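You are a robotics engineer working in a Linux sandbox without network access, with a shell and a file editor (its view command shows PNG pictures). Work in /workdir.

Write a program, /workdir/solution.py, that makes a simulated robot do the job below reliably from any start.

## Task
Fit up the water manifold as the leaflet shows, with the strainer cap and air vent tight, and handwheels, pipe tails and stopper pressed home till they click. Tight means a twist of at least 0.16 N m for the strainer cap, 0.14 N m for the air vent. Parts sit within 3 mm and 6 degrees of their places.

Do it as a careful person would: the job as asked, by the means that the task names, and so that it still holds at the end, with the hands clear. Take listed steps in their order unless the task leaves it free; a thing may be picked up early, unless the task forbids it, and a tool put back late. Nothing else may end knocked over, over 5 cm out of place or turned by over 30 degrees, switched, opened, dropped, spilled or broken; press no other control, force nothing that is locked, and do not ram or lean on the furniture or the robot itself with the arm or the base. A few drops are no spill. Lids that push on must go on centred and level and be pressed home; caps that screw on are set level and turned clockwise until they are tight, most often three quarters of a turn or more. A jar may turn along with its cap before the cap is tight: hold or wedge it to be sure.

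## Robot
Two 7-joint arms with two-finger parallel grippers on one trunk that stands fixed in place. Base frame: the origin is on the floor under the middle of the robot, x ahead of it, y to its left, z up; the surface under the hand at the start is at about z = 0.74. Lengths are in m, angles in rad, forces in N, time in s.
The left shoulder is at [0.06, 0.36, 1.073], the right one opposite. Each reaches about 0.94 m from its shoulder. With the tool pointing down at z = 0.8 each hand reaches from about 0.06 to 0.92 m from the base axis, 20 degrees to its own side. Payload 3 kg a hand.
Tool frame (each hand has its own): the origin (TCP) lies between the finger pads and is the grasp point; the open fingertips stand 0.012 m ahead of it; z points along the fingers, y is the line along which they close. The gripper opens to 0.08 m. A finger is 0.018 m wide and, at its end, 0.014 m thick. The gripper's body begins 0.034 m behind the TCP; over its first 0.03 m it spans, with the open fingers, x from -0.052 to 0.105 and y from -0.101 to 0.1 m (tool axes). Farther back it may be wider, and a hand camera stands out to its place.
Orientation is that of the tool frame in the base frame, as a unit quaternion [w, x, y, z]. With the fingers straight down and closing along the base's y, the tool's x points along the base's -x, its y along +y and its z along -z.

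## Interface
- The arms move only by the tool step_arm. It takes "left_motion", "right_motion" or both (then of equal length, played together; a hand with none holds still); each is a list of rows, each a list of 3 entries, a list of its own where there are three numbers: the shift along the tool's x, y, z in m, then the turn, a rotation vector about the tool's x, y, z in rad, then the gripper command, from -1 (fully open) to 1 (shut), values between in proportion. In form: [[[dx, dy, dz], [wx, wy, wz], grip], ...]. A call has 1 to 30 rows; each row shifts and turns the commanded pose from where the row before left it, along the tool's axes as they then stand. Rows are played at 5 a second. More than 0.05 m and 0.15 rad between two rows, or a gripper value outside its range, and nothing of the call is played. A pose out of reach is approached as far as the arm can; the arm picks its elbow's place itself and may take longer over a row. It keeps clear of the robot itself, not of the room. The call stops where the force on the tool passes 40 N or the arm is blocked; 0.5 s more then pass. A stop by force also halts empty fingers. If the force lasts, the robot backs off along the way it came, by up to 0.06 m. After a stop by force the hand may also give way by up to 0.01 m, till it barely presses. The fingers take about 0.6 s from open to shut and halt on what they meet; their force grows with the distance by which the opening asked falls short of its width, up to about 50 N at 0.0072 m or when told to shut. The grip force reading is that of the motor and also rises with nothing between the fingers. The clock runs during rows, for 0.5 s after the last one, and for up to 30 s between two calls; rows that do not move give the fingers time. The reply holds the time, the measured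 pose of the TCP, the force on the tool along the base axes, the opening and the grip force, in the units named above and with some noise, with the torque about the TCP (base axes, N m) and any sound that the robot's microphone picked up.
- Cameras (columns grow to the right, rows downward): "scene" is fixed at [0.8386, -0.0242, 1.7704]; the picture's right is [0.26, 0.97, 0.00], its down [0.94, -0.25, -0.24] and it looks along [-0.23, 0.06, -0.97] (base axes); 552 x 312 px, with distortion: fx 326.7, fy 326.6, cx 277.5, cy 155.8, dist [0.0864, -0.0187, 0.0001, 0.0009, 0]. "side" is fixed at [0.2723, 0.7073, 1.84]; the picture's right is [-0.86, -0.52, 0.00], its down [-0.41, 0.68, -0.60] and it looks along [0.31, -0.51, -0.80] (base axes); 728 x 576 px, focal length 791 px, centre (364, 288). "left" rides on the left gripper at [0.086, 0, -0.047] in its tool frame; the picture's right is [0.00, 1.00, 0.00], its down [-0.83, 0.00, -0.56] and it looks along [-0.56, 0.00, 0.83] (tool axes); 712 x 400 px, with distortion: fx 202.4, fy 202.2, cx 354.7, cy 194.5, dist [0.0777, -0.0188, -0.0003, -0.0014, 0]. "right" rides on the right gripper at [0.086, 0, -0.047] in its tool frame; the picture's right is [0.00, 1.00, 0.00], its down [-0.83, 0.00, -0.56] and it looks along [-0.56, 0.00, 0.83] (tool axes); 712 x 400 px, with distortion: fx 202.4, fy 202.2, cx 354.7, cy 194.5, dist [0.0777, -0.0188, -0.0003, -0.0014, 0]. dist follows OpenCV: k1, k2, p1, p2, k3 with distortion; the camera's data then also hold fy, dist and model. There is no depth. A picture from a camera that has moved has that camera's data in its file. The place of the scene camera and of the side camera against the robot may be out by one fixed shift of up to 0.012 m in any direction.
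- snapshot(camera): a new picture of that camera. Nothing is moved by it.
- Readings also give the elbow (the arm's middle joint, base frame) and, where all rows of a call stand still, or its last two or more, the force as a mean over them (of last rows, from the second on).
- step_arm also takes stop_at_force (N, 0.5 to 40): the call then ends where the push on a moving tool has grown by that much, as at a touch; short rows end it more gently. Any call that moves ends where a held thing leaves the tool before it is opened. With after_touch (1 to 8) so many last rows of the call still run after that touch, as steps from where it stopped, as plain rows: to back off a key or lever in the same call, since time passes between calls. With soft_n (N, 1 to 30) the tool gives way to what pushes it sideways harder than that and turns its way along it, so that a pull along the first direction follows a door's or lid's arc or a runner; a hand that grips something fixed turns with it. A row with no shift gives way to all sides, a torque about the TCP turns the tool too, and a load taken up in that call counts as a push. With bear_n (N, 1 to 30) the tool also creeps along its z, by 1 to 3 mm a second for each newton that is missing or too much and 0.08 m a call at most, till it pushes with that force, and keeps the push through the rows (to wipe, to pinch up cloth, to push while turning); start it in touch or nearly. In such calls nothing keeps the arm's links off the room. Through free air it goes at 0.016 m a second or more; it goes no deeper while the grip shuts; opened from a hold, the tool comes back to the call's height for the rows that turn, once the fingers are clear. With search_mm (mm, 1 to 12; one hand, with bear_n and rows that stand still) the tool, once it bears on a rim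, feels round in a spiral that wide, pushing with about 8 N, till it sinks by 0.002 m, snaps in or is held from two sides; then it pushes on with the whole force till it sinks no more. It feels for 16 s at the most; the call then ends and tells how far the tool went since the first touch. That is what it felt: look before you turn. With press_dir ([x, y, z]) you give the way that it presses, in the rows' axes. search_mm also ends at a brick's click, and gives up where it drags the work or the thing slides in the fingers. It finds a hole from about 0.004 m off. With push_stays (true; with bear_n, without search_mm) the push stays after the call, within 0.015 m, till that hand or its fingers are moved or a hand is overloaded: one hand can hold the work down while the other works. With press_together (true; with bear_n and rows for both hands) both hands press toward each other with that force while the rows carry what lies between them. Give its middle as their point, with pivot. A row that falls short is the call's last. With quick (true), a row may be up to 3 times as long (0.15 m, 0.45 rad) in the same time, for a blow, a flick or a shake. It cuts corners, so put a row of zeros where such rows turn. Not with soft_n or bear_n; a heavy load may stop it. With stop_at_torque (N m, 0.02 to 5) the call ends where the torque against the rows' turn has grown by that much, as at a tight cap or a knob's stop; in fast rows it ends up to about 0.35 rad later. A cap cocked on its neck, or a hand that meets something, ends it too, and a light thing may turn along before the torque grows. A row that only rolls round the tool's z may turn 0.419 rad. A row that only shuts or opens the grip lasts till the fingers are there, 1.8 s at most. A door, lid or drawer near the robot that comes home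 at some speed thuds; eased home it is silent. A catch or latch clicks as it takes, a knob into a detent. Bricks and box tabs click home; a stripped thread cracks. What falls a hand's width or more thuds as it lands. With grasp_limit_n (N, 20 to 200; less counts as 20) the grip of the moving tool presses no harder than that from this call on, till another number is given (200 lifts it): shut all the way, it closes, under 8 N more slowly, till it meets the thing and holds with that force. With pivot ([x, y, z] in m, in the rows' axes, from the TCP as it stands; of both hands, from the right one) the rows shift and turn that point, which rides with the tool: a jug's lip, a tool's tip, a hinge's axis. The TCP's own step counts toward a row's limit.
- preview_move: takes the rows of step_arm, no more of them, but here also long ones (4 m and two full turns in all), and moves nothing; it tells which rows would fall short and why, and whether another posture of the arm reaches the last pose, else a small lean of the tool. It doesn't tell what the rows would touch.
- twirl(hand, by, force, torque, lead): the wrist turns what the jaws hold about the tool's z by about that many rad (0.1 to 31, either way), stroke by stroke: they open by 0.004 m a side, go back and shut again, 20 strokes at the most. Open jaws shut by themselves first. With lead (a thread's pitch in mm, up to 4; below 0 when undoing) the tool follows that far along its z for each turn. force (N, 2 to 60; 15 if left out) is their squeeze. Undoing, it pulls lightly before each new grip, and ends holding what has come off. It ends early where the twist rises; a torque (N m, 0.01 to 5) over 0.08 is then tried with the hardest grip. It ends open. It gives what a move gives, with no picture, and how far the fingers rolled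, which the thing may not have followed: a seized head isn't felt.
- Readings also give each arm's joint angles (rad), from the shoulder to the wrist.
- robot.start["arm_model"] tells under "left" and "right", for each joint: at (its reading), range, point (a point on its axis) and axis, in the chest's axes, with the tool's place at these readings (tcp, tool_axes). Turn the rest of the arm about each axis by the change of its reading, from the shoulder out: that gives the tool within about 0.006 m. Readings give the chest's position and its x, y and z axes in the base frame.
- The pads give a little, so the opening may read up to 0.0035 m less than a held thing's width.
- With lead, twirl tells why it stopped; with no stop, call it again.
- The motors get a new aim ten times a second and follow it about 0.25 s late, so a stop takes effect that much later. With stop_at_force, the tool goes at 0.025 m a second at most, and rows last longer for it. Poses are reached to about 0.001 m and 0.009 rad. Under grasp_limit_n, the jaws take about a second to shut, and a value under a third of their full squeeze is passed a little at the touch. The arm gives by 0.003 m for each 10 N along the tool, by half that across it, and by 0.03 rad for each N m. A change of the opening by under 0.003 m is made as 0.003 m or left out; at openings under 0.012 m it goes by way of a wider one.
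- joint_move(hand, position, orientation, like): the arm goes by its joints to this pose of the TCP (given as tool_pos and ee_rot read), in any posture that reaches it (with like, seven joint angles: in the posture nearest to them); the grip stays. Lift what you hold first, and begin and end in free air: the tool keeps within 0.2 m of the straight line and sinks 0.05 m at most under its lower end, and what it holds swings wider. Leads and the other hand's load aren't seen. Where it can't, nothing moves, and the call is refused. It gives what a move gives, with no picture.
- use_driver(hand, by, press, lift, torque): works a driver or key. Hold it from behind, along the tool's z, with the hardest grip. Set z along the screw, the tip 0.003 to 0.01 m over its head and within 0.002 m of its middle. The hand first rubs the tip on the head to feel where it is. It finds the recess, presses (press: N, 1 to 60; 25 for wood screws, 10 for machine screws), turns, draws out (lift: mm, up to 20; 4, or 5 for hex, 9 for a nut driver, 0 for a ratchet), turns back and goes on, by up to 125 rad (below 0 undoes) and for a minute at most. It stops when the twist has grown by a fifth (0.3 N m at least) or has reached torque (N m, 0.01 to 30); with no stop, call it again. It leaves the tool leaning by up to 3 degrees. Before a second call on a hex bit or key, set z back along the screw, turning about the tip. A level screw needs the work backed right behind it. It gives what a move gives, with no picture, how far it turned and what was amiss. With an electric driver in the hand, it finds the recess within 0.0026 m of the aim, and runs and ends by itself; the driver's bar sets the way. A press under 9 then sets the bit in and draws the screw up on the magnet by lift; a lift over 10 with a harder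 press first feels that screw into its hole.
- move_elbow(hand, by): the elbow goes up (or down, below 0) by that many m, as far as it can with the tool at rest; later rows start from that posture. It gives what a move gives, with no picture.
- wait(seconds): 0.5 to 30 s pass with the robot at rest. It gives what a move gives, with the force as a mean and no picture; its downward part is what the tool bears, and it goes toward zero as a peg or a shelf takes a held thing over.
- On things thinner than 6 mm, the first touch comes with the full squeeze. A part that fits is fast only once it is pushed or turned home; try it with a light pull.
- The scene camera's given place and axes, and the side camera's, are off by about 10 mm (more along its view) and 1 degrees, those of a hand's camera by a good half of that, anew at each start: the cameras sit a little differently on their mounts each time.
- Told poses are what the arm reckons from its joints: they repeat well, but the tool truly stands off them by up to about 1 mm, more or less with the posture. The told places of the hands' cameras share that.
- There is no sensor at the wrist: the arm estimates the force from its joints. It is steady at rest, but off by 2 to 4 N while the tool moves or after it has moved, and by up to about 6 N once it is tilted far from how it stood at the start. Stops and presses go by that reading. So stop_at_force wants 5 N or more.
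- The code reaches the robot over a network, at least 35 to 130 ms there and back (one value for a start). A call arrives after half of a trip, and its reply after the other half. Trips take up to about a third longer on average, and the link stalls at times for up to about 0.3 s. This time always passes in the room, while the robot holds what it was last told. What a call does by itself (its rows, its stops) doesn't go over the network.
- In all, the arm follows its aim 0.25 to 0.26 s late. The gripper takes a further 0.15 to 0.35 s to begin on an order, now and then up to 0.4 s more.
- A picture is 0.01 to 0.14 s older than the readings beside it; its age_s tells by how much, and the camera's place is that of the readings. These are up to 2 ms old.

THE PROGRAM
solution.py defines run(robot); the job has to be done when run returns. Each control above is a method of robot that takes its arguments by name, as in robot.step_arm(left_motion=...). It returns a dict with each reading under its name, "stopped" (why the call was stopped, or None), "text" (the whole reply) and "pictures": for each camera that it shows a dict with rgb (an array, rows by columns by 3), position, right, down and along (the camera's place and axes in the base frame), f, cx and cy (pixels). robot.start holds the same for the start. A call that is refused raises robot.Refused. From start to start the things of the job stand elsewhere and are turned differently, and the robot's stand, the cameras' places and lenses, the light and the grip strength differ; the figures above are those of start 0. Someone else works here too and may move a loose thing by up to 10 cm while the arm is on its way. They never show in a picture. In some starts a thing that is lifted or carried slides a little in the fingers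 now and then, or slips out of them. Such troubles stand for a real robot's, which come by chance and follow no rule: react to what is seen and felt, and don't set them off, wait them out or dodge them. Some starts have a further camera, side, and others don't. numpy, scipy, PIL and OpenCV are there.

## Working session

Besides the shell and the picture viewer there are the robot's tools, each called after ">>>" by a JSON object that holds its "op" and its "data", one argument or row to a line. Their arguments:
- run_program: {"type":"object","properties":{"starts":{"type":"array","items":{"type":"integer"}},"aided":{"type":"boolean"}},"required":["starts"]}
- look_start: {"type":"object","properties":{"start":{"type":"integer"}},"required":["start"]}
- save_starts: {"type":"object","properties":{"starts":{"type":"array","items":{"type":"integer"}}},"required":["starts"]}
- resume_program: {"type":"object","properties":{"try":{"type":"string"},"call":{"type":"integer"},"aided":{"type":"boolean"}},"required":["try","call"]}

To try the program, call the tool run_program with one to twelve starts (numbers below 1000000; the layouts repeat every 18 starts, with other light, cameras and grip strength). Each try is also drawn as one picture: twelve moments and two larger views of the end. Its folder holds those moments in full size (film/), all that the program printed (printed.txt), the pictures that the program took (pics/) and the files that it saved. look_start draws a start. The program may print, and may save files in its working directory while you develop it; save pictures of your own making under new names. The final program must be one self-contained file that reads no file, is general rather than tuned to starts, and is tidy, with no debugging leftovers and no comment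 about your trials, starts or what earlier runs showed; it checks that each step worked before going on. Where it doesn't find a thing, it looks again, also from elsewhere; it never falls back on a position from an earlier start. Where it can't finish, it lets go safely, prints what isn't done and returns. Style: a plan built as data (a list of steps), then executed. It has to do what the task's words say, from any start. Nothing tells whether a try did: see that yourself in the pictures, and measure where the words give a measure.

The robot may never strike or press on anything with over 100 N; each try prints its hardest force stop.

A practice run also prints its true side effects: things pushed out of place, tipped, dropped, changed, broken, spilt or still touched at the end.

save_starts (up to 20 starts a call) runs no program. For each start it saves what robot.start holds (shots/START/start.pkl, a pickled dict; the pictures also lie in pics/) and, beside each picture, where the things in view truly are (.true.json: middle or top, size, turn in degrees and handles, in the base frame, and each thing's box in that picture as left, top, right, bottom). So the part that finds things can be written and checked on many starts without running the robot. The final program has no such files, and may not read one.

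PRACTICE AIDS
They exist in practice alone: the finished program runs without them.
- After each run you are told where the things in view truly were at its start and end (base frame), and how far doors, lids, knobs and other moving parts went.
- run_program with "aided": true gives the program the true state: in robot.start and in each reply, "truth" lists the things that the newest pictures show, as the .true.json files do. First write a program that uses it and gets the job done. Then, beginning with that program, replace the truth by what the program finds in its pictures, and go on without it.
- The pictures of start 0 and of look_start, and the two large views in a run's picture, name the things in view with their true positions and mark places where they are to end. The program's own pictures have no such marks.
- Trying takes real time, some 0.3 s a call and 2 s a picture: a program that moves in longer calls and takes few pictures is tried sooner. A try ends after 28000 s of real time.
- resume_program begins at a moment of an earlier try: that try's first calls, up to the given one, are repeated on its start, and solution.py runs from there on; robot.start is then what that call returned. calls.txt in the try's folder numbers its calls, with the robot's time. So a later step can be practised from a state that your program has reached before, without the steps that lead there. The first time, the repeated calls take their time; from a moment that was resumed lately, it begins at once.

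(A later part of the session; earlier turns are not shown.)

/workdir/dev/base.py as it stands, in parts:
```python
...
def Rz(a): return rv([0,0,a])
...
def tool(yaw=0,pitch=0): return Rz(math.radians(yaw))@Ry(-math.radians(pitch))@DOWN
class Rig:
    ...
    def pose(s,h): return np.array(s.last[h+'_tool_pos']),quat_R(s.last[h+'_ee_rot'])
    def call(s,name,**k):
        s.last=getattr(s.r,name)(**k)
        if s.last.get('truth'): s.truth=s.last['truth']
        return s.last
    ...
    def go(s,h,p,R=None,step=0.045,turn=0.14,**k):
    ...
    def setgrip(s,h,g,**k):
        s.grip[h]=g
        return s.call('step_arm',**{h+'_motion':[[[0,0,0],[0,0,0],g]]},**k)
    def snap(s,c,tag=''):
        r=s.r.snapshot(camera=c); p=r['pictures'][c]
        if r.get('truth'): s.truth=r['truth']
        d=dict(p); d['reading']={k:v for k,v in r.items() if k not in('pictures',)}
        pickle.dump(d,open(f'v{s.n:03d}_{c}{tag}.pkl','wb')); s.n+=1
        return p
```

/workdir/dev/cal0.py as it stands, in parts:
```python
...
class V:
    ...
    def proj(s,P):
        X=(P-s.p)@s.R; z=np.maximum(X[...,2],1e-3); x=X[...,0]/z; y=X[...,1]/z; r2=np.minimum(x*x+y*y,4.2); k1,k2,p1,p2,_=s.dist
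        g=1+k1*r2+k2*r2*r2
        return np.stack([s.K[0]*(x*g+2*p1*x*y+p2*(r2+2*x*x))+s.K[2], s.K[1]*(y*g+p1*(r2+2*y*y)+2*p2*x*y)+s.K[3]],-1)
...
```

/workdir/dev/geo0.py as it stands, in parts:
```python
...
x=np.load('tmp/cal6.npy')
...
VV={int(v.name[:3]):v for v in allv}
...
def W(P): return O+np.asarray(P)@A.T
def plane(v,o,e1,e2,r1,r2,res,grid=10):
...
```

View /workdir/tmp/a.png

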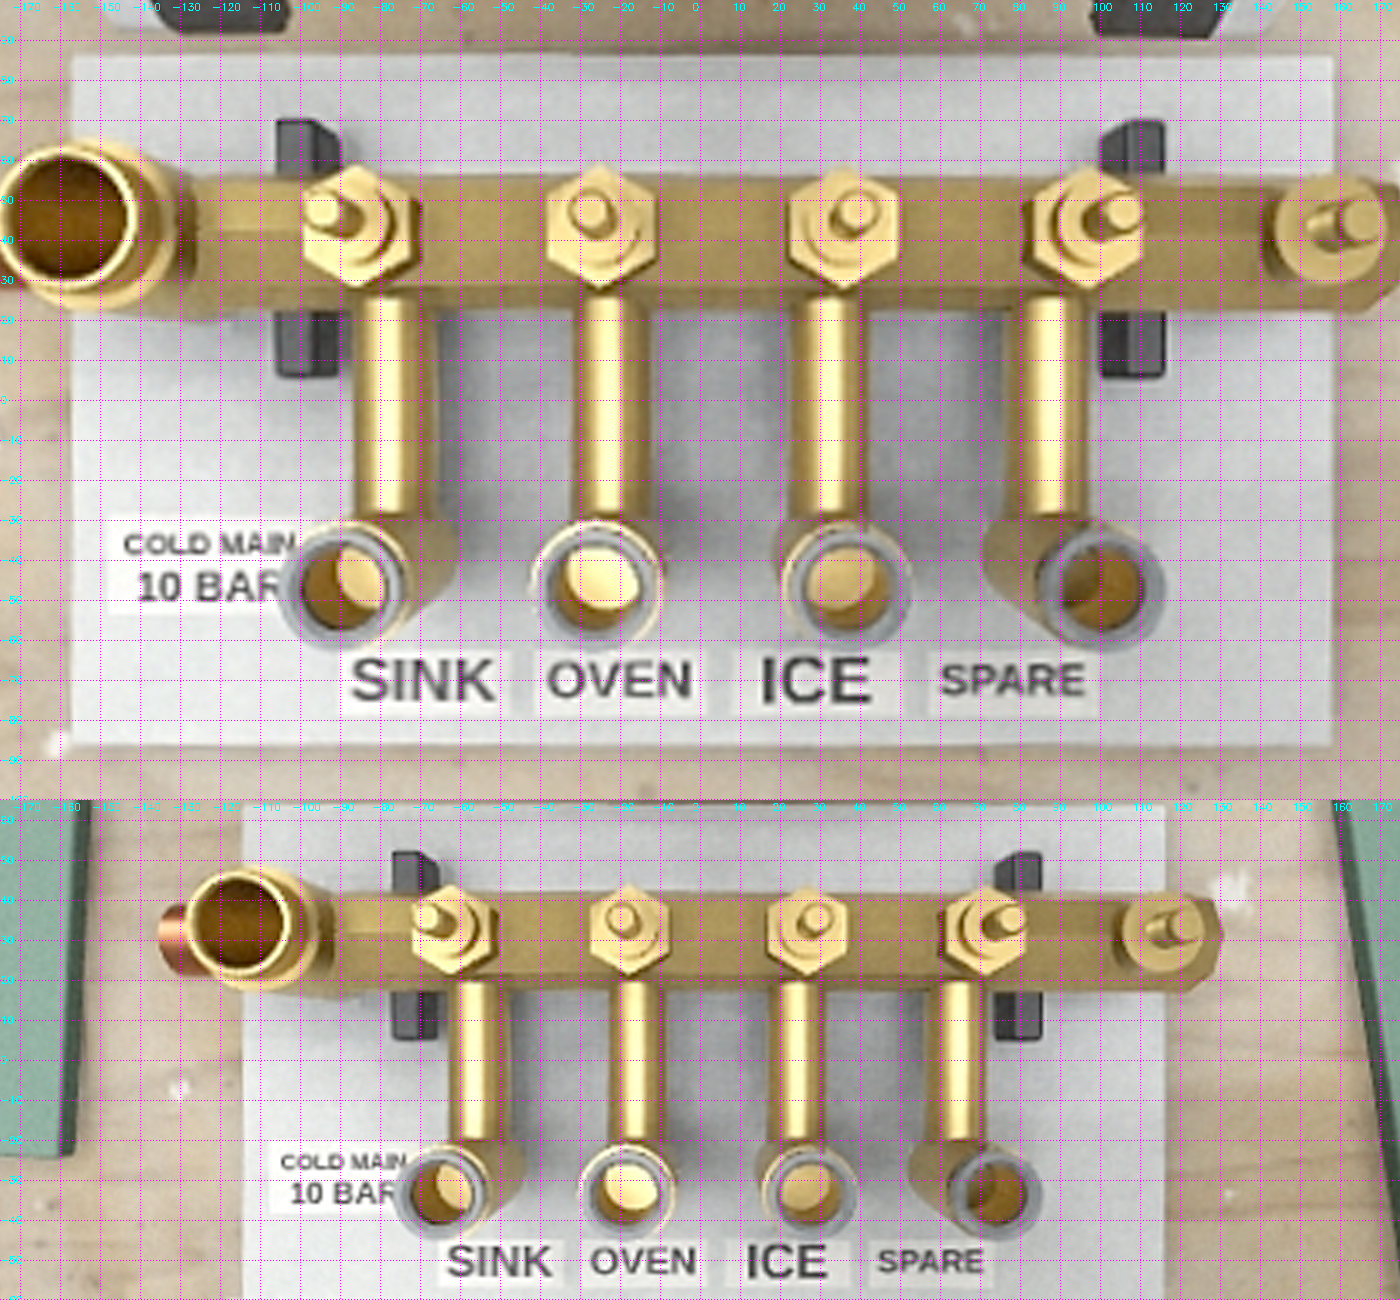

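```bash
cd /workdir; cat > dev/geo1.py <<'EOF'
from geo0 import *
ids=[16,17,18,19,20,21,22,23,24,25,30,31,32,33]
G={}
for i in ids:
    L=np.sqrt(VV[i].rgb.astype(np.float32)); G[i]=L
def sample(i,uv): return np.stack([map_coordinates(G[i][...,c],[uv[...,1],uv[...,0]],order=3,mode='nearest',prefilter=False) for c in range(3)],-1)
def edge(i,P,Q):
    v=VV[i]; a=v.proj(W(P/1000)); b=v.proj(W(Q/1000)); t=b-a; t/=np.linalg.norm(t,axis=-1,keepdims=True); n=np.stack([-t[:,1],t[:,0]],-1)
    ok=(a[:,0]>5)&(a[:,0]<706)&(a[:,1]>3)&(a[:,1]<396)&(((W(P/1000)-v.p)@v.R)[:,2]>0.03)
    return (np.minimum(np.linalg.norm(sample(i,a+0.6*n)-sample(i,a-0.6*n),axis=-1),2.5)*ok).mean()
th=np.linspace(0,2*np.pi,40,endpoint=False)
def circ(c,r,d=0): return np.stack([c[0]+r*np.cos(th+d),c[1]+r*np.sin(th+d),np.full_like(th,c[2])],-1)
def fitc(name,x0,use=ids):
    best=None
    for dz in (-3,0,3):
        f=lambda x:-sum(edge(i,circ(x,x[3]),circ(x,x[3],0.01)) for i in use)
        x1=np.array(x0,float)+[0,0,dz,0]
        r=minimize(f,x1,method='Nelder-Mead',options=dict(initial_simplex=np.vstack([x1,x1+np.eye(4)*0.8]),xatol=0.02,fatol=1e-3))
        if best is None or r.fun<best.fun: best=r
    print(name,best.x.round(1),round(best.fun,2)); return best.x
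def plate(x):
    cx,cy,z,yaw,a,b=x; C=np.array([[-a,-b],[a,-b],[a,b],[-a,b],[-a,-b]]); t=np.linspace(0.03,0.97,40)[:,None]
    P=np.vstack([C[k]+(C[k+1]-C[k])*t for k in range(4)]); Q=np.vstack([C[k]+(C[k+1]-C[k])*(t+0.001) for k in range(4)])
    f=lambda P:np.c_[P,np.full(len(P),z)]@Rz(np.radians(yaw)).T+[cx,cy,0]
    return -sum(edge(i,f(P),f(Q)) for i in ids)
for z in (4,6,8):
    x1=np.array([0.5,0,z,0,155,85.]); r=minimize(plate,x1,method='Nelder-Mead',options=dict(initial_simplex=np.vstack([x1,x1+np.diag([.5,.5,.5,.2,.5,.5])]))); print('plate',r.x.round(2),r.fun)
for k in range(4):
    fitc('outlet in',[-65+46*k,-33.5,72,7.8]); fitc('outlet out',[-65+46*k,-33.5,72,11]); fitc('spindle',[-65+46*k,34.5,72,3.3])
fitc('pot in',[-115,34.5,70,11.5]); fitc('pot out',[-115,34.5,70,13.5]); fitc('stud',[119,34.5,68,4]); fitc('boss',[119,34.5,57,11])
ex,ey,ez=A.T
a=plane(VV[20],W([0,0.0345,0]),ex,ez,(-160,-40),(0,85),0.15,5)
b=plane(VV[22],W([0,0.0345,0]),ex,ez,(30,150),(0,85),0.15,5)
c=plane(VV[22],W([0,-0.0335,0]),ex,ez,(10,130),(0,85),0.15,5)
d=plane(VV[30],W([-0.115,0,0]),-ey,ez,(-70,50),(0,85),0.15,5)
cv2.imwrite('tmp/a.png',np.vstack([np.hstack([a,b]),np.hstack([c,d])]))
EOF
time python3 dev/geo1.py
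```

```text
plate [  0.68   0.02   6.34  -0.11 155.94  85.61] -17.923677444458008
plate [  0.68   0.02   6.34  -0.1  155.94  85.61] -17.923675537109375
plate [  0.49   0.19   7.88  -0.13 154.94  84.85] -19.870315551757812
outlet in [-67.2 -34.7  63.5   7.8] -31.81
outlet out [-66.9 -32.2  64.    9.2] -23.76
spindle [-66.4  33.6  70.6  -0. ] -24.66
outlet in [-18.3 -32.7  64.1   9.4] -24.94
outlet out [-19.8 -34.1  63.8   7.5] -28.85
spindle [-19.3  35.8  71.7   3.6] -23.91
outlet in [ 29.3 -32.4  64.3   9.9] -22.21
outlet out [ 27.7 -32.   63.7   8.6] -21.48
spindle [28.9 35.8 71.5  3.6] -22.55
outlet in [ 76.6 -35.   63.6   7.7] -26.62
outlet out [ 76.9 -35.3  63.3   7.8] -27.29
spindle [74.1 34.1 71.   0. ] -24.81
pot in [-119.4   36.    63.    11.3] -30.32
pot out [-119.5   35.7   63.1   11.1] -30.38
stud [120.6  33.7  64.7   5.5] -13.71
boss [119.7  36.   63.6   2.7] -16.13
real	0m27.560s
user	0m27.459s
sys	0m0.288s
```

View /workdir/tmp/a.png

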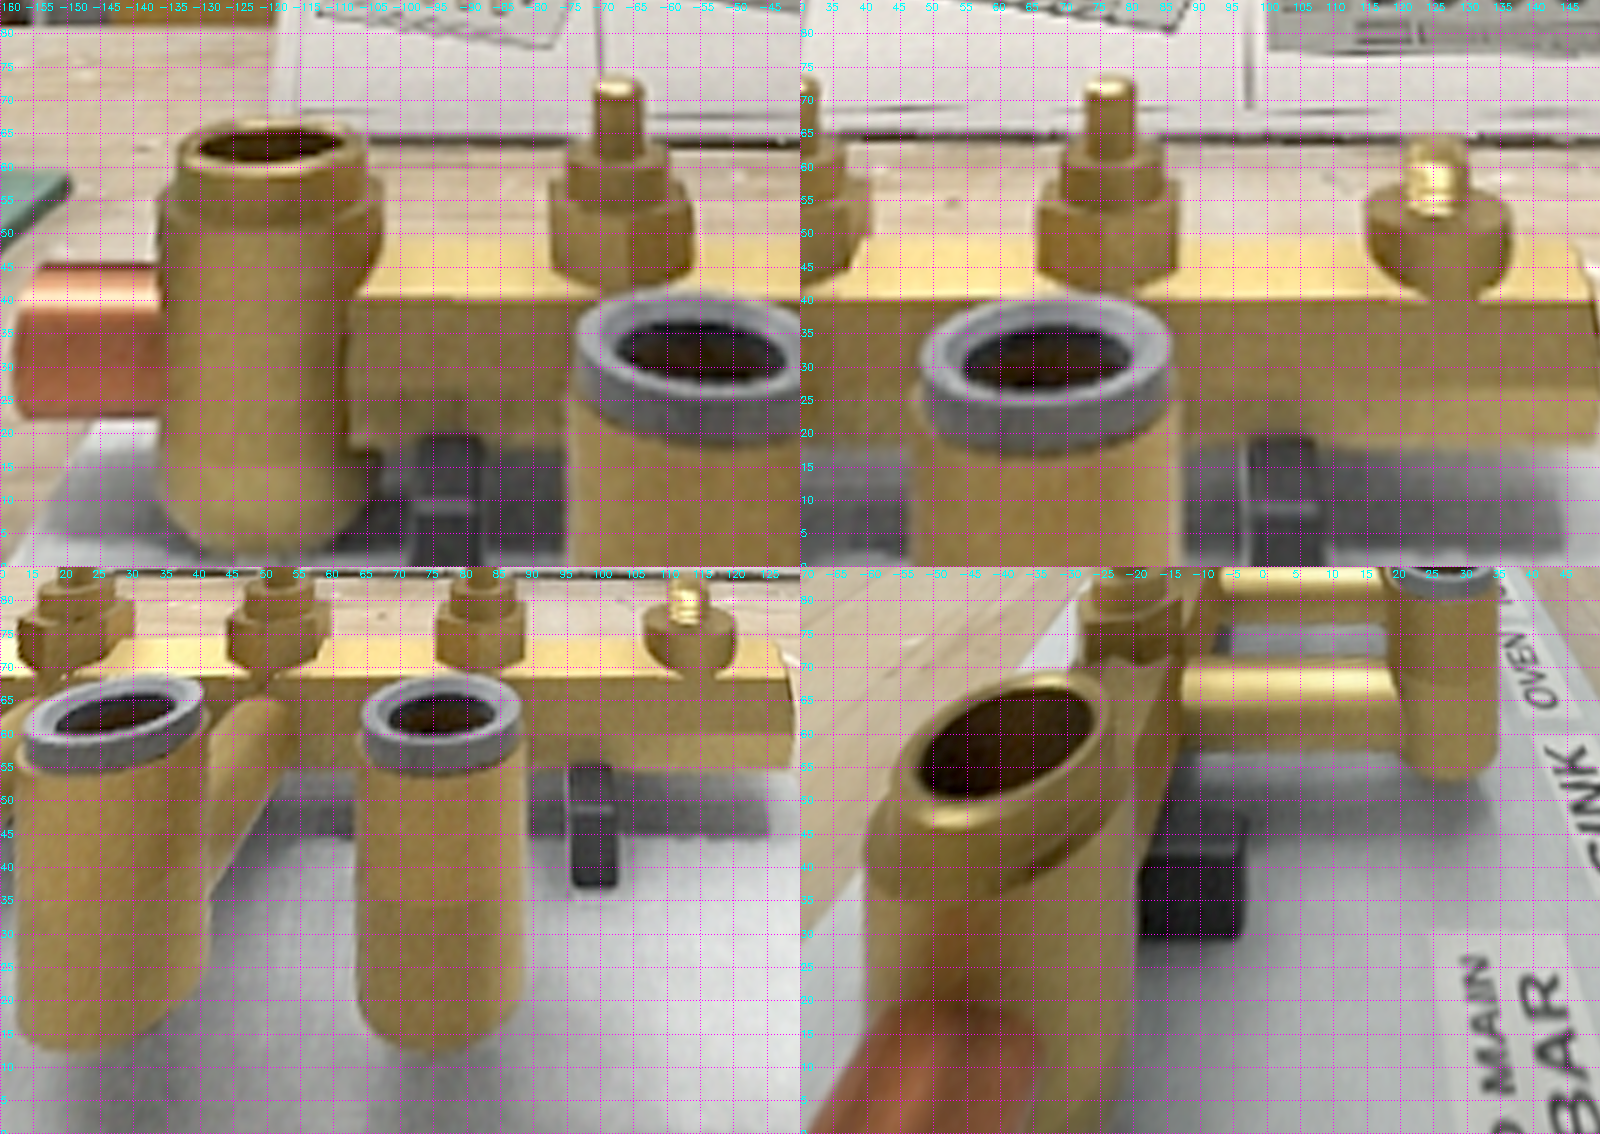

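```bash
cd /workdir; cat > dev/geo2.py <<'EOF'
from geo0 import *
def side(i,o,axis,r2,res=0.12,w=24):
    v=VV[i]; axis=np.array(axis,float); e1=np.cross(np.array(o)-v.p,axis); e1/=np.linalg.norm(e1)
    return plane(v,o,e1,axis,(-w,w),r2,res,5)
def ax(yaw): return np.array([np.cos(np.radians(yaw)),np.sin(np.radians(yaw)),0])
r=(-6,64)
a=[side(36,[0.567,0.235,0.74],[0,0,1],r),side(47,[0.822,0.439,0.74],[0,0,1],r),side(38,[0.664,0.319,0.748],[0,0,1],r),side(41,[0.763,0.245,0.748],[0,0,1],r)]
st=np.array([0.722,-0.411,0.759])
b=[side(42,np.array([0.824,0.19,0.762])+0.028*ax(98),-ax(98),r),side(29,st+0.02*ax(-169+45),-ax(-169+45),r),side(27,st+0.02*ax(-169+45),-ax(-169+45),r),side(22,[0.582,-0.363,0.748],[0,0,1],r)]
cv2.imwrite('tmp/a.png',np.vstack([np.hstack(a),np.hstack(b)]))
ims=[]
for i,e in ((48,0),(50,1),(53,2)):
    v=VV[i]
    p,R={48:([0.5482,0.12,0.9804],tool(0)),50:([0.5502,0.1205,0.9795],tool(-90)),53:([0.5504,-0.0002,1.0302],tool(-90,90))}[i]
    if e==0: ims.append(plane(v,p,R[:,0],-R[:,2],(-120,130),(-30,300),0.5,20))
    if e==1: ims.append(plane(v,p,R[:,1],-R[:,2],(-125,125),(-30,300),0.5,20))
    if e==2: ims.append(plane(v,np.array(p)-0.05*R[:,2],R[:,1],-R[:,0],(-125,125),(-140,190),0.5,20))
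cv2.imwrite('tmp/b.png',np.hstack(ims))
EOF
python3 dev/geo2.py
```

```text
(no output)
```

View /workdir/tmp/a.png

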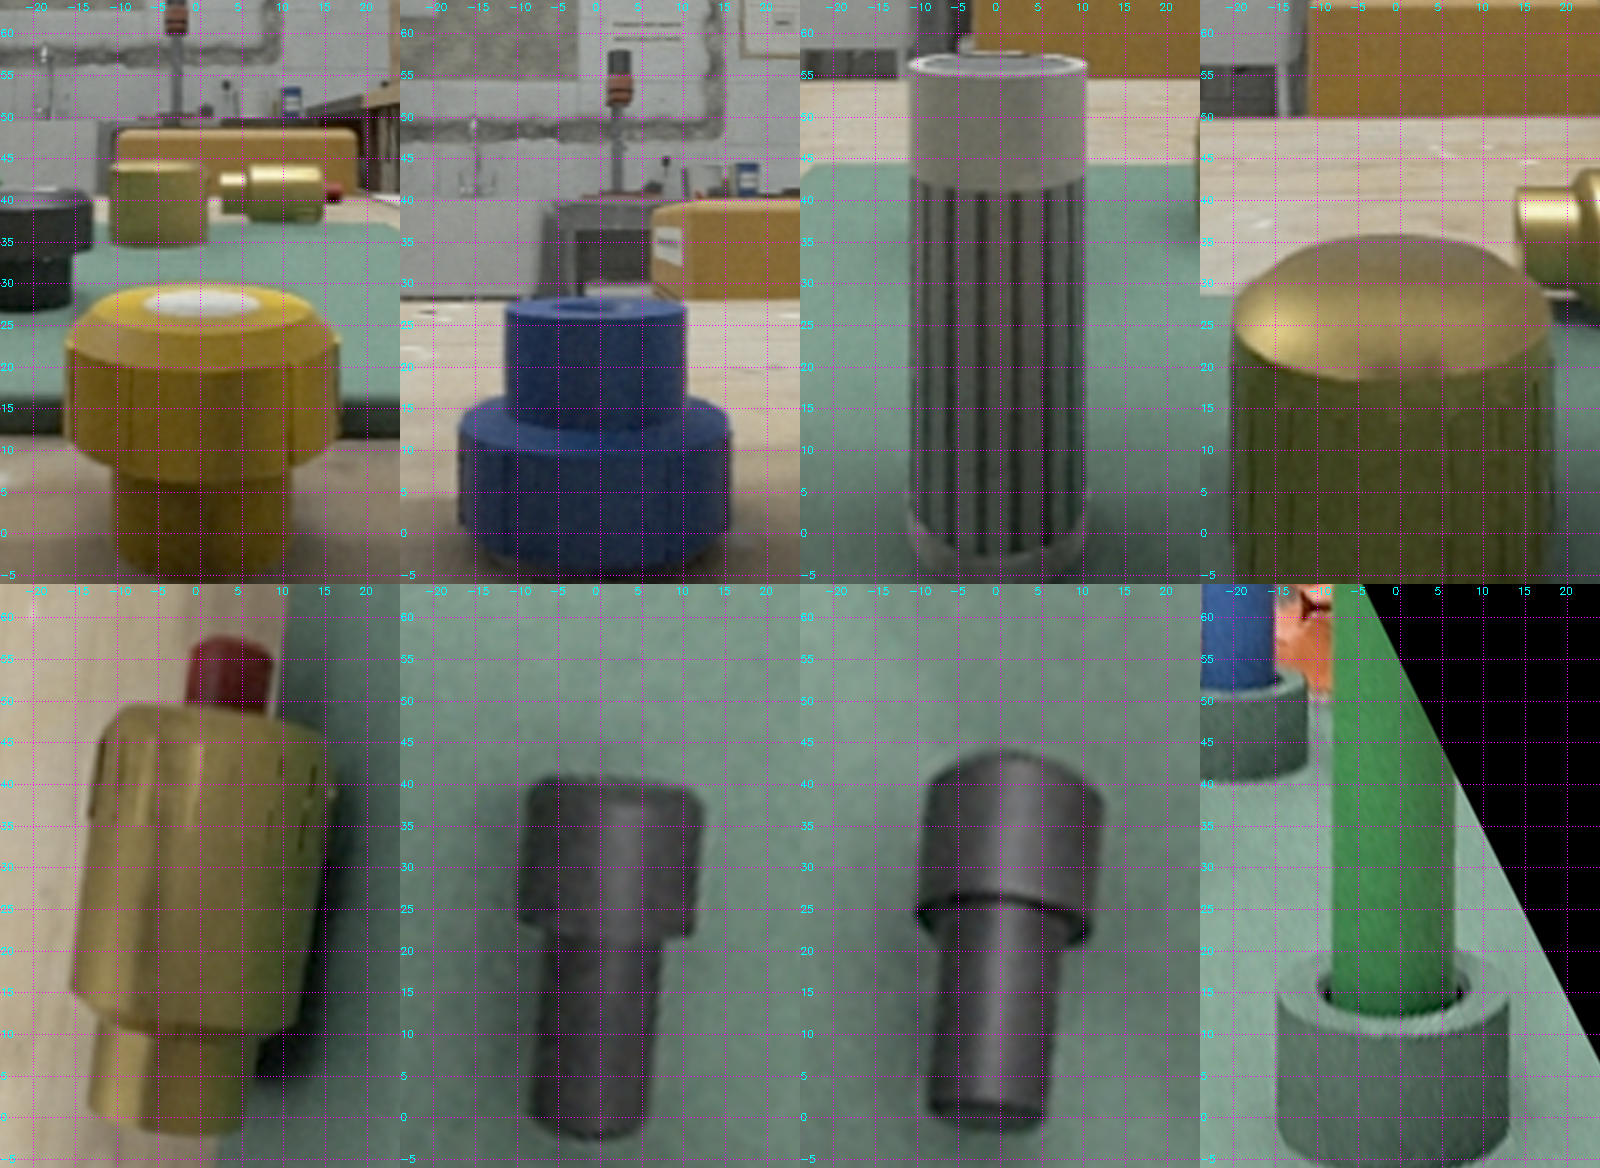

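View /workdir/tmp/b.png

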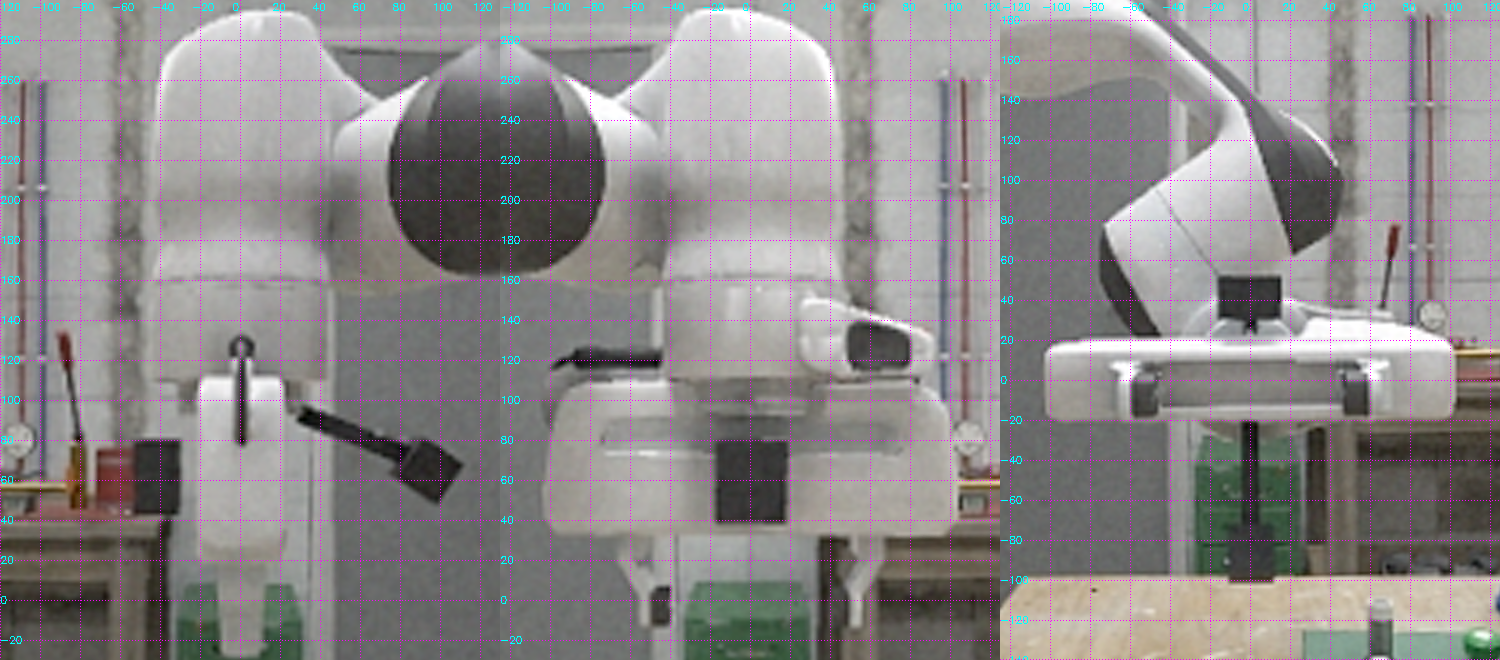

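```bash
cd /workdir; cat >> dev/base.py <<'EOF'
def brief(r,h):
    t=[l for l in r['text'].split('\n') if not l.startswith(('left_','right_','chest','time')) and 'joints allow' not in l]
    return f"t={r['time']} p={r[h+'_tool_pos']} q={r[h+'_ee_rot']} F={r[h+'_contact_force']} M={r[h+'_moment']} o={r[h+'_opening']} g={r[h+'_finger_force']} stop={r['stopped']} {t}"
def gw(w): return float(np.clip(1-2*w/0.08,-1,1))
def still(g,h,n,**k):
    r=g.call('step_arm',**{h+'_motion':[[[0,0,0],[0,0,0],g.grip[h]]]*n},**k); print('   still',k,brief(r,h)); return r
def fine(g,h,p,R=None,**k):
    if R is None: R=g.pose(h)[1]
    rows=g.rows(h,p,R,k.pop('step',0.02))+[[[0,0,0],[0,0,0],g.grip[h]]]*k.pop('rest',1)
    r=g.call('step_arm',**{h+'_motion':rows},**k); print('   fine',np.round(p,4),k,brief(r,h)); return r
def shut(g,h,w=0,**k):
    r=g.setgrip(h,gw(w),**k); print('   grip',w,brief(r,h)); return r
def tr(g,name):
    g.snap('scene'); print('   TRUTH',[(t['centre'],t['yaw'],t['tilt'],t['foot_top_z']) for t in g.truth if t['name']==name])
EOF
cat > dev/e3.py <<'EOF'
def W(x,y,z): return np.array([0.623,-0.066,0.74])+(np.array([x,y,z])@Rz(np.radians(-0.13)).T+[0.49,0.19,0])@Rz(-np.pi/2).T/1000
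def run(robot):
    g=Rig(robot); h='left'; U=np.array([0,0,1.])
    g.go('right',[0.5,-0.45,1.05],tool())
    def pick(h,p,yaw,w):
        g.grip[h]=gw(w); p=np.array(p)
        g.go(h,p+0.1*U,tool(yaw)); g.go(h,p+0.02*U,tool(yaw)); fine(g,h,p,tool(yaw)); shut(g,h); g.go(h,p+0.13*U,tool(yaw)); g.snap(h,'_held')
    # strainer
    g.grip[h]=gw(0.04); g.go(h,[0.664,0.319,0.9],tool(0)); still(g,h,1); still(g,h,3); fine(g,h,[0.664,0.319,0.9],tool(0)); fine(g,h,[0.665,0.319,0.9],tool(0)); still(g,h,2)
    pick(h,[0.664,0.319,0.748+0.056],0,0.04)
    pot=W(-120,35.6,64)
    g.go(h,pot+0.10*U,tool(0)); fine(g,h,pot+0.062*U,tool(0)); g.snap(h,'_pre'); fine(g,h,pot+0.005*U,tool(0),stop_at_force=8); g.snap(h,'_in')
    shut(g,h,0.035); g.go(h,pot+0.12*U); g.snap(h); tr(g,'strainer')
    pick(h,[0.763,0.245,0.748+0.019],0,0.06)
    g.go(h,pot+0.10*U,tool(0)); fine(g,h,pot+0.042*U,tool(0)); g.snap(h,'_pre'); fine(g,h,pot+0.0*U,tool(0),stop_at_force=8); g.snap(h,'_in'); tr(g,'strainer cap')
    for i in range(3):
        r=g.call('twirl',hand=h,by=6.0,force=20,torque=0.25,lead=1.5); print('twirl',brief(r,h)); tr(g,'strainer cap')
        if 'tight' in r['text'] or r['stopped']: break
    g.snap(h); g.grip[h]=gw(0.06); shut(g,h,0.06); g.go(h,pot+0.12*U); g.go(h,pot+0.12*U,tool(0)); g.snap(h); tr(g,'strainer cap')
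    # wheel
    pick(h,[0.753,0.319,0.748+0.021],0,0.05)
    sp=W(-20,35.6,72.5)
    g.go(h,sp+0.10*U,tool(-90)); fine(g,h,sp+0.026*U,tool(-90)); g.snap(h,'_pre'); fine(g,h,sp+0.0*U,stop_at_force=6); fine(g,h,sp+0.0*U,stop_at_force=10); fine(g,h,sp+0.0*U,stop_at_force=20); g.snap(h,'_in'); tr(g,'handwheel')
    fine(g,h,g.pose(h)[0]+0.005*U,stop_at_force=10)
    shut(g,h,0.045); g.go(h,sp+0.12*U); g.snap(h); tr(g,'handwheel')
    g.go(h,[0.55,0.4,1.05],tool())
    h='right'
    g.go(h,[0.662,-0.351,1.0],tool())
    pick(h,[0.662,-0.351,0.748+0.088],0,0.04)
    o=W(28,-35,64.5)
    g.go(h,o+0.14*U,tool(0)); fine(g,h,o+0.094*U,tool(0)); g.snap(h,'_pre'); fine(g,h,o+0.05*U,stop_at_force=6); fine(g,h,o+0.05*U,stop_at_force=10); fine(g,h,o+0.05*U,stop_at_force=20); g.snap(h,'_in'); tr(g,'pipe tail')
    fine(g,h,g.pose(h)[0]+0.005*U,stop_at_force=10)
    shut(g,h,0.03); g.go(h,o+0.2*U); g.snap(h); tr(g,'pipe tail')
EOF
cat dev/base.py dev/e3.py > solution.py
```

```text
(no output)
```

>>> {"op": "run_program", "data": {
  "starts": [6],
  "aided": true
}}

```text
start 6: the program ran to its end; ended at 170 s after 86 calls; force stops 0; side effects: none; picture: runs/004_start6/film.png
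truly, at the start (base frame, m): water manifold middle [0.623, -0.066, 0.776], turned -90.0 degrees; strainer middle [0.664, 0.319, 0.776], turned -31.0 degrees; strainer cap middle [0.763, 0.245, 0.763], turned -144.0 degrees; air vent middle [0.824, 0.19, 0.762], turned 98.0 degrees; handwheel middle [0.822, 0.439, 0.753], turned -42.0 degrees; pipe tail middle [0.681, -0.479, 0.798], turned -82.0 degrees; handwheel middle [0.753, 0.319, 0.761], turned -125.0 degrees; pipe tail middle [0.582, -0.363, 0.798], turned -82.0 degrees; handwheel middle [0.567, 0.235, 0.753], turned 2.0 degrees; pipe tail middle [0.662, -0.351, 0.798], turned -82.0 degrees; handwheel middle [0.656, 0.274, 0.761], turned -103.0 degrees; blanking stopper middle [0.722, -0.411, 0.759], turned -169.0 degrees; valve parts board middle [0.714, 0.265, 0.744], turned -93.0 degrees; pipe board middle [0.67, -0.41, 0.752], turned -82.0 degrees
truly, at the end (base frame, m): water manifold middle [0.623, -0.066, 0.776], turned -90.0 degrees; strainer middle [0.659, 0.054, 0.792], turned -31.0 degrees; strainer cap middle [0.658, 0.054, 0.812], turned -95.0 degrees; air vent middle [0.821, 0.19, 0.762], turned 175.0 degrees; handwheel middle [0.822, 0.439, 0.753], turned -42.0 degrees; pipe tail middle [0.68, -0.479, 0.798], turned -82.0 degrees; handwheel middle [0.658, -0.046, 0.817], turned 144.0 degrees; pipe tail middle [0.582, -0.363, 0.798], turned -82.0 degrees; handwheel middle [0.567, 0.235, 0.753], turned 2.0 degrees; pipe tail middle [0.588, -0.094, 0.834], turned -80.0 degrees; handwheel middle [0.656, 0.274, 0.761], turned -103.0 degrees; blanking stopper middle [0.72, -0.409, 0.759], turned 141.0 degrees; valve parts board middle [0.714, 0.265, 0.744], turned -93.0 degrees; leaflet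 middle [0.967, -0.121, 0.873], turned -91.0 degrees; pipe board middle [0.67, -0.41, 0.752], turned -82.0 degrees
0.22, 0.12, 0.12] o=0.0148 g=43.3 stop=stopped in row 3 (right hand): the force on the tool changed by as much as was asked; the commanded pose now lies on the row's line, as far along as the tool got ["stopped in row 3 (right hand): the force on the tool changed by as much as was asked; the commanded pose now lies on the row's line, as far along as the tool got"]
   fine [ 0.5881 -0.0944  0.8545] {'stop_at_force': 10} t=164.4 p=[0.5886, -0.0941, 0.8729] q=[0.0, 0.001, 1.0, 0.002] F=[-1.8, 1.6, 0.6] M=[-0.24, -0.03, 0.09] o=0.0148 g=43.2 stop=stopped in row 1 (right hand): the force on the tool changed by as much as was asked; the commanded pose now lies on the row's line, as far along as the tool got ["stopped in row 1 (right hand): the force on the tool changed by as much as was asked; the commanded pose now lies on the row's line, as far along as the tool got"]
   fine [ 0.5881 -0.0944  0.8545] {'stop_at_force': 20} t=165.8 p=[0.5887, -0.094, 0.872] q=[0.002, 0.001, 1.0, 0.002] F=[-1.1, 2.3, -0.9] M=[-0.32, -0.08, 0.06] o=0.0148 g=43.0 stop=stopped in row 1 (right hand): the force on the tool changed by as much as was asked; the commanded pose now lies on the row's line, as far along as the tool got ['heard: snap', "stopped in row 1 (right hand): the force on the tool changed by as much as was asked; the commanded pose now lies on the row's line, as far along as the tool got"]
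   TRUTH [([0.68, -0.479, 0.798], -82.0, 0, [0.748, 0.848]), ([0.582, -0.363, 0.798], -82.0, 0, [0.748, 0.848]), ([0.588, -0.094, 0.834], -80.0, 0, [0.784, 0.884])]
   fine [ 0.5887 -0.094   0.877 ] {'stop_at_force': 10} t=167.2 p=[0.5886, -0.0941, 0.8721] q=[0.002, 0.001, 1.0, 0.002] F=[-0.6, 2.5, -0.8] M=[-0.27, -0.08, 0.06] o=0.0148 g=43.5 stop=stopped in row 2 (right hand): the force on the tool changed by as much as was asked; the commanded pose now lies on the row's line, as far along as the tool got ["stopped in row 2 (right hand): the force on the tool changed by as much as was asked; the commanded pose now lies on the row's line, as far along as the tool got"]
   grip 0.03 t=168.4 p=[0.5886, -0.0941, 0.8721] q=[0.002, 0.001, 1.0, 0.003] F=[-0.9, 2.4, 0.0] M=[-0.27, -0.01, 0.08] o=0.0296 g=0.0 stop=None []
right go [ 0.5881 -0.0944  1.0045] err [-0.5 -0.2 -0.6] [ 0.11 -0.   -0.  ] t 169.7 F [-0.5, 1.4, 1.5] []
   TRUTH [([0.68, -0.479, 0.798], -82.0, 0, [0.748, 0.848]), ([0.582, -0.363, 0.798], -82.0, 0, [0.748, 0.848]), ([0.588, -0.094, 0.834], -80.0, 0, [0.784, 0.884])]
```

```bash
cd /workdir; grep -v " go " runs/004_start6/printed.txt | sed 's/q=\[[^]]*\] //' | cut -c1-420
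```

```text
   still {} t=4.1 p=[0.6639, 0.3195, 0.9001] F=[0.2, 0.7, -0.8] M=[-0.03, 0.08, -0.1] o=0.04 g=0.0 stop=None []
   still {} t=5.3 p=[0.6639, 0.3195, 0.9002] F=[0.2, 0.7, -0.7] M=[-0.04, 0.07, -0.09] o=0.04 g=0.1 stop=None []
   fine [0.664 0.319 0.9  ] {} t=6.4 p=[0.6639, 0.3195, 0.9002] F=[0.1, 0.7, -0.7] M=[-0.03, 0.06, -0.09] o=0.04 g=0.2 stop=None []
   fine [0.665 0.319 0.9  ] {} t=7.4 p=[0.6655, 0.3183, 0.9001] F=[0.7, -0.1, -0.8] M=[0.06, 0.16, -0.07] o=0.04 g=0.1 stop=None []
   still {} t=8.5 p=[0.6655, 0.3183, 0.9001] F=[0.6, -0.1, -0.7] M=[0.05, 0.16, -0.07] o=0.04 g=0.0 stop=None []
   fine [0.664 0.319 0.804] {} t=11.5 p=[0.6637, 0.3192, 0.8042] F=[2.4, -0.4, -0.7] M=[0.06, 0.35, -0.16] o=0.04 g=0.0 stop=None []
   grip 0 t=12.7 p=[0.6637, 0.3193, 0.8042] F=[2.4, -0.4, -0.7] M=[0.05, 0.36, -0.15] o=0.0197 g=42.9 stop=None []
   fine [0.6591 0.0534 0.866 ] {} t=18.1 p=[0.6583, 0.0537, 0.8661] F=[0.3, 0.9, -0.9] M=[-0.02, -0.09, 0.04] o=0.0197 g=42.7 stop=None []
   fine [0.6591 0.0534 0.809 ] {'stop_at_force': 8} t=21.3 p=[0.6586, 0.0534, 0.8201] F=[0.1, 0.0, -1.6] M=[0.07, -0.02, 0.15] o=0.0197 g=43.1 stop=stopped in row 3 (left hand): the force on the tool changed by as much as was asked; the commanded pose now lies on the row's line, as far along as the tool got ["stopped in row 3 (left hand): the force on the tool changed by as much as was asked; the commanded pose now l
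   grip 0.035 t=22.5 p=[0.6586, 0.0534, 0.8201] F=[0.2, 0.0, -1.8] M=[0.07, -0.02, 0.15] o=0.0345 g=0.0 stop=None []
   TRUTH [([0.659, 0.054, 0.792], -31.0, 0, [0.764, 0.82])]
   fine [0.763 0.245 0.767] {} t=28.8 p=[0.7627, 0.2451, 0.7668] F=[2.5, -0.2, -0.8] M=[0.01, 0.27, 0.02] o=0.0597 g=0.1 stop=None []
   grip 0 t=30.2 p=[0.7628, 0.245, 0.7666] F=[2.4, -0.2, -0.9] M=[0.07, 0.25, 0.03] o=0.0362 g=42.9 stop=None []
   fine [0.6591 0.0534 0.846 ] {} t=34.8 p=[0.6587, 0.0532, 0.8459] F=[1.4, -1.9, -2.1] M=[0.15, 0.24, -0.07] o=0.0362 g=42.6 stop=None []
   fine [0.6591 0.0534 0.804 ] {'stop_at_force': 8} t=37.0 p=[0.6585, 0.0538, 0.8196] F=[0.5, -0.4, -0.3] M=[0.02, 0.07, 0.02] o=0.0362 g=43.5 stop=stopped in row 3 (left hand): the force on the tool changed by as much as was asked; the commanded pose now lies on the row's line, as far along as the tool got ["stopped in row 3 (left hand): the force on the tool changed by as much as was asked; the commanded pose now l
   TRUTH [([0.659, 0.054, 0.816], -144.0, 0, [0.801, 0.832])]
twirl t=57.6 p=[0.6575, 0.0536, 0.8185] F=[1.2, -0.3, -0.1] M=[0.2, 0.13, -0.04] o=0.0551 g=0.0 stop=None ['fingers rolled: 6.004', 'strokes: 3']
   TRUTH [([0.659, 0.054, 0.815], -128.0, 0, [0.799, 0.83])]
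twirl t=88.3 p=[0.6588, 0.0537, 0.8167] F=[2.0, 0.5, -0.5] M=[-0.1, 0.24, 0.01] o=0.0551 g=0.1 stop=None ['fingers rolled: 6.004', 'strokes: 3']
   TRUTH [([0.659, 0.054, 0.813], -111.0, 0, [0.798, 0.829])]
twirl t=119.5 p=[0.6578, 0.0532, 0.8156] F=[1.1, -0.1, -0.9] M=[0.08, -0.03, 0.12] o=0.0551 g=0.1 stop=None ['fingers rolled: 6.004', 'strokes: 4']
   TRUTH [([0.658, 0.054, 0.812], -95.0, 0, [0.796, 0.827])]
   grip 0.06 t=121.1 p=[0.6578, 0.0532, 0.8156] F=[1.0, -0.1, -0.9] M=[0.07, -0.03, 0.12] o=0.0603 g=0.1 stop=None []
   TRUTH [([0.658, 0.054, 0.812], -95.0, 0, [0.796, 0.827])]
   fine [0.753 0.319 0.769] {} t=131.1 p=[0.7526, 0.3193, 0.7684] F=[0.6, -1.3, -2.5] M=[0.16, 0.05, 0.07] o=0.0502 g=0.1 stop=None []
   grip 0 t=132.8 p=[0.7526, 0.3193, 0.7684] F=[0.5, -1.3, -3.1] M=[0.17, 0.04, 0.06] o=0.0307 g=43.3 stop=None []
   fine [ 0.6588 -0.0466  0.8385] {} t=139.0 p=[0.6579, -0.0464, 0.8386] F=[0.7, -0.5, -2.1] M=[0.14, 0.12, 0.07] o=0.0307 g=43.4 stop=None []
   fine [ 0.6588 -0.0466  0.8125] {'stop_at_force': 6} t=140.5 p=[0.6588, -0.0463, 0.8313] F=[0.0, -0.4, -2.8] M=[0.11, 0.07, -0.08] o=0.0307 g=42.8 stop=stopped in row 2 (left hand): the force on the tool changed by as much as was asked; the commanded pose now lies on the row's line, as far along as the tool got ["stopped in row 2 (left hand): the force on the tool changed by as much as was asked; the commanded pose
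   fine [ 0.6588 -0.0466  0.8125] {'stop_at_force': 10} t=141.6 p=[0.6586, -0.0462, 0.8311] F=[0.4, 1.1, -0.3] M=[-0.05, 0.16, -0.17] o=0.0307 g=43.0 stop=stopped in row 1 (left hand): the force on the tool changed by as much as was asked; the commanded pose now lies on the row's line, as far along as the tool got ["stopped in row 1 (left hand): the force on the tool changed by as much as was asked; the commanded pos
   fine [ 0.6588 -0.0466  0.8125] {'stop_at_force': 20} t=143.0 p=[0.6585, -0.0463, 0.8308] F=[1.4, -0.6, -1.3] M=[0.19, 0.16, -0.08] o=0.0307 g=42.6 stop=stopped in row 1 (left hand): the force on the tool changed by as much as was asked; the commanded pose now lies on the row's line, as far along as the tool got ["stopped in row 1 (left hand): the force on the tool changed by as much as was asked; the commanded pos
   TRUTH [([0.822, 0.439, 0.753], -42.0, 180, [0.74, 0.767]), ([0.659, -0.047, 0.824], 145.0, 1, [0.811, 0.838]), ([0.567, 0.235, 0.753], 2.0, 0, [0.74, 0.767]), ([0.656, 0.274, 0.761], -103.0, 0, [0.748, 0.775])]
   fine [ 0.6585 -0.0463  0.8358] {'stop_at_force': 10} t=144.3 p=[0.6589, -0.0465, 0.8359] F=[1.6, 0.2, -1.9] M=[0.12, 0.22, -0.11] o=0.0307 g=42.8 stop=None []
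   grip 0.045 t=145.6 p=[0.6588, -0.0465, 0.8359] F=[1.7, 0.2, -1.7] M=[0.11, 0.23, -0.11] o=0.0447 g=0.0 stop=None []
   TRUTH [([0.822, 0.439, 0.753], -42.0, 180, [0.74, 0.767]), ([0.658, -0.046, 0.817], 144.0, 0, [0.803, 0.83]), ([0.567, 0.235, 0.753], 2.0, 0, [0.74, 0.767]), ([0.656, 0.274, 0.761], -103.0, 0, [0.748, 0.775])]
   fine [ 0.662 -0.351  0.836] {} t=155.2 p=[0.6617, -0.3512, 0.8358] F=[-2.1, -0.8, 1.4] M=[0.04, -0.22, -0.04] o=0.04 g=0.1 stop=None []
   grip 0 t=156.4 p=[0.6618, -0.3512, 0.8359] F=[-1.9, -1.0, 2.0] M=[0.06, -0.2, -0.01] o=0.0148 g=43.3 stop=None []
   fine [ 0.5881 -0.0944  0.8985] {} t=161.1 p=[0.5884, -0.0949, 0.8984] F=[0.0, 0.2, 0.1] M=[-0.03, 0.08, 0.09] o=0.0148 g=43.0 stop=None []
   fine [ 0.5881 -0.0944  0.8545] {'stop_at_force': 6} t=163.2 p=[0.5885, -0.0942, 0.873] F=[0.4, 1.4, 0.2] M=[-0.22, 0.12, 0.12] o=0.0148 g=43.3 stop=stopped in row 3 (right hand): the force on the tool changed by as much as was asked; the commanded pose now lies on the row's line, as far along as the tool got ["stopped in row 3 (right hand): the force on the tool changed by as much as was asked; the commanded pose 
   fine [ 0.5881 -0.0944  0.8545] {'stop_at_force': 10} t=164.4 p=[0.5886, -0.0941, 0.8729] F=[-1.8, 1.6, 0.6] M=[-0.24, -0.03, 0.09] o=0.0148 g=43.2 stop=stopped in row 1 (right hand): the force on the tool changed by as much as was asked; the commanded pose now lies on the row's line, as far along as the tool got ["stopped in row 1 (right hand): the force on the tool changed by as much as was asked; the commanded p
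   fine [ 0.5881 -0.0944  0.8545] {'stop_at_force': 20} t=165.8 p=[0.5887, -0.094, 0.872] F=[-1.1, 2.3, -0.9] M=[-0.32, -0.08, 0.06] o=0.0148 g=43.0 stop=stopped in row 1 (right hand): the force on the tool changed by as much as was asked; the commanded pose now lies on the row's line, as far along as the tool got ['heard: snap', "stopped in row 1 (right hand): the force on the tool changed by as much as was asked; t
   TRUTH [([0.68, -0.479, 0.798], -82.0, 0, [0.748, 0.848]), ([0.582, -0.363, 0.798], -82.0, 0, [0.748, 0.848]), ([0.588, -0.094, 0.834], -80.0, 0, [0.784, 0.884])]
   fine [ 0.5887 -0.094   0.877 ] {'stop_at_force': 10} t=167.2 p=[0.5886, -0.0941, 0.8721] F=[-0.6, 2.5, -0.8] M=[-0.27, -0.08, 0.06] o=0.0148 g=43.5 stop=stopped in row 2 (right hand): the force on the tool changed by as much as was asked; the commanded pose now lies on the row's line, as far along as the tool got ["stopped in row 2 (right hand): the force on the tool changed by as much as was asked; the commanded 
   grip 0.03 t=168.4 p=[0.5886, -0.0941, 0.8721] F=[-0.9, 2.4, 0.0] M=[-0.27, -0.01, 0.08] o=0.0296 g=0.0 stop=None []
   TRUTH [([0.68, -0.479, 0.798], -82.0, 0, [0.748, 0.848]), ([0.582, -0.363, 0.798], -82.0, 0, [0.748, 0.848]), ([0.588, -0.094, 0.834], -80.0, 0, [0.784, 0.884])]
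```

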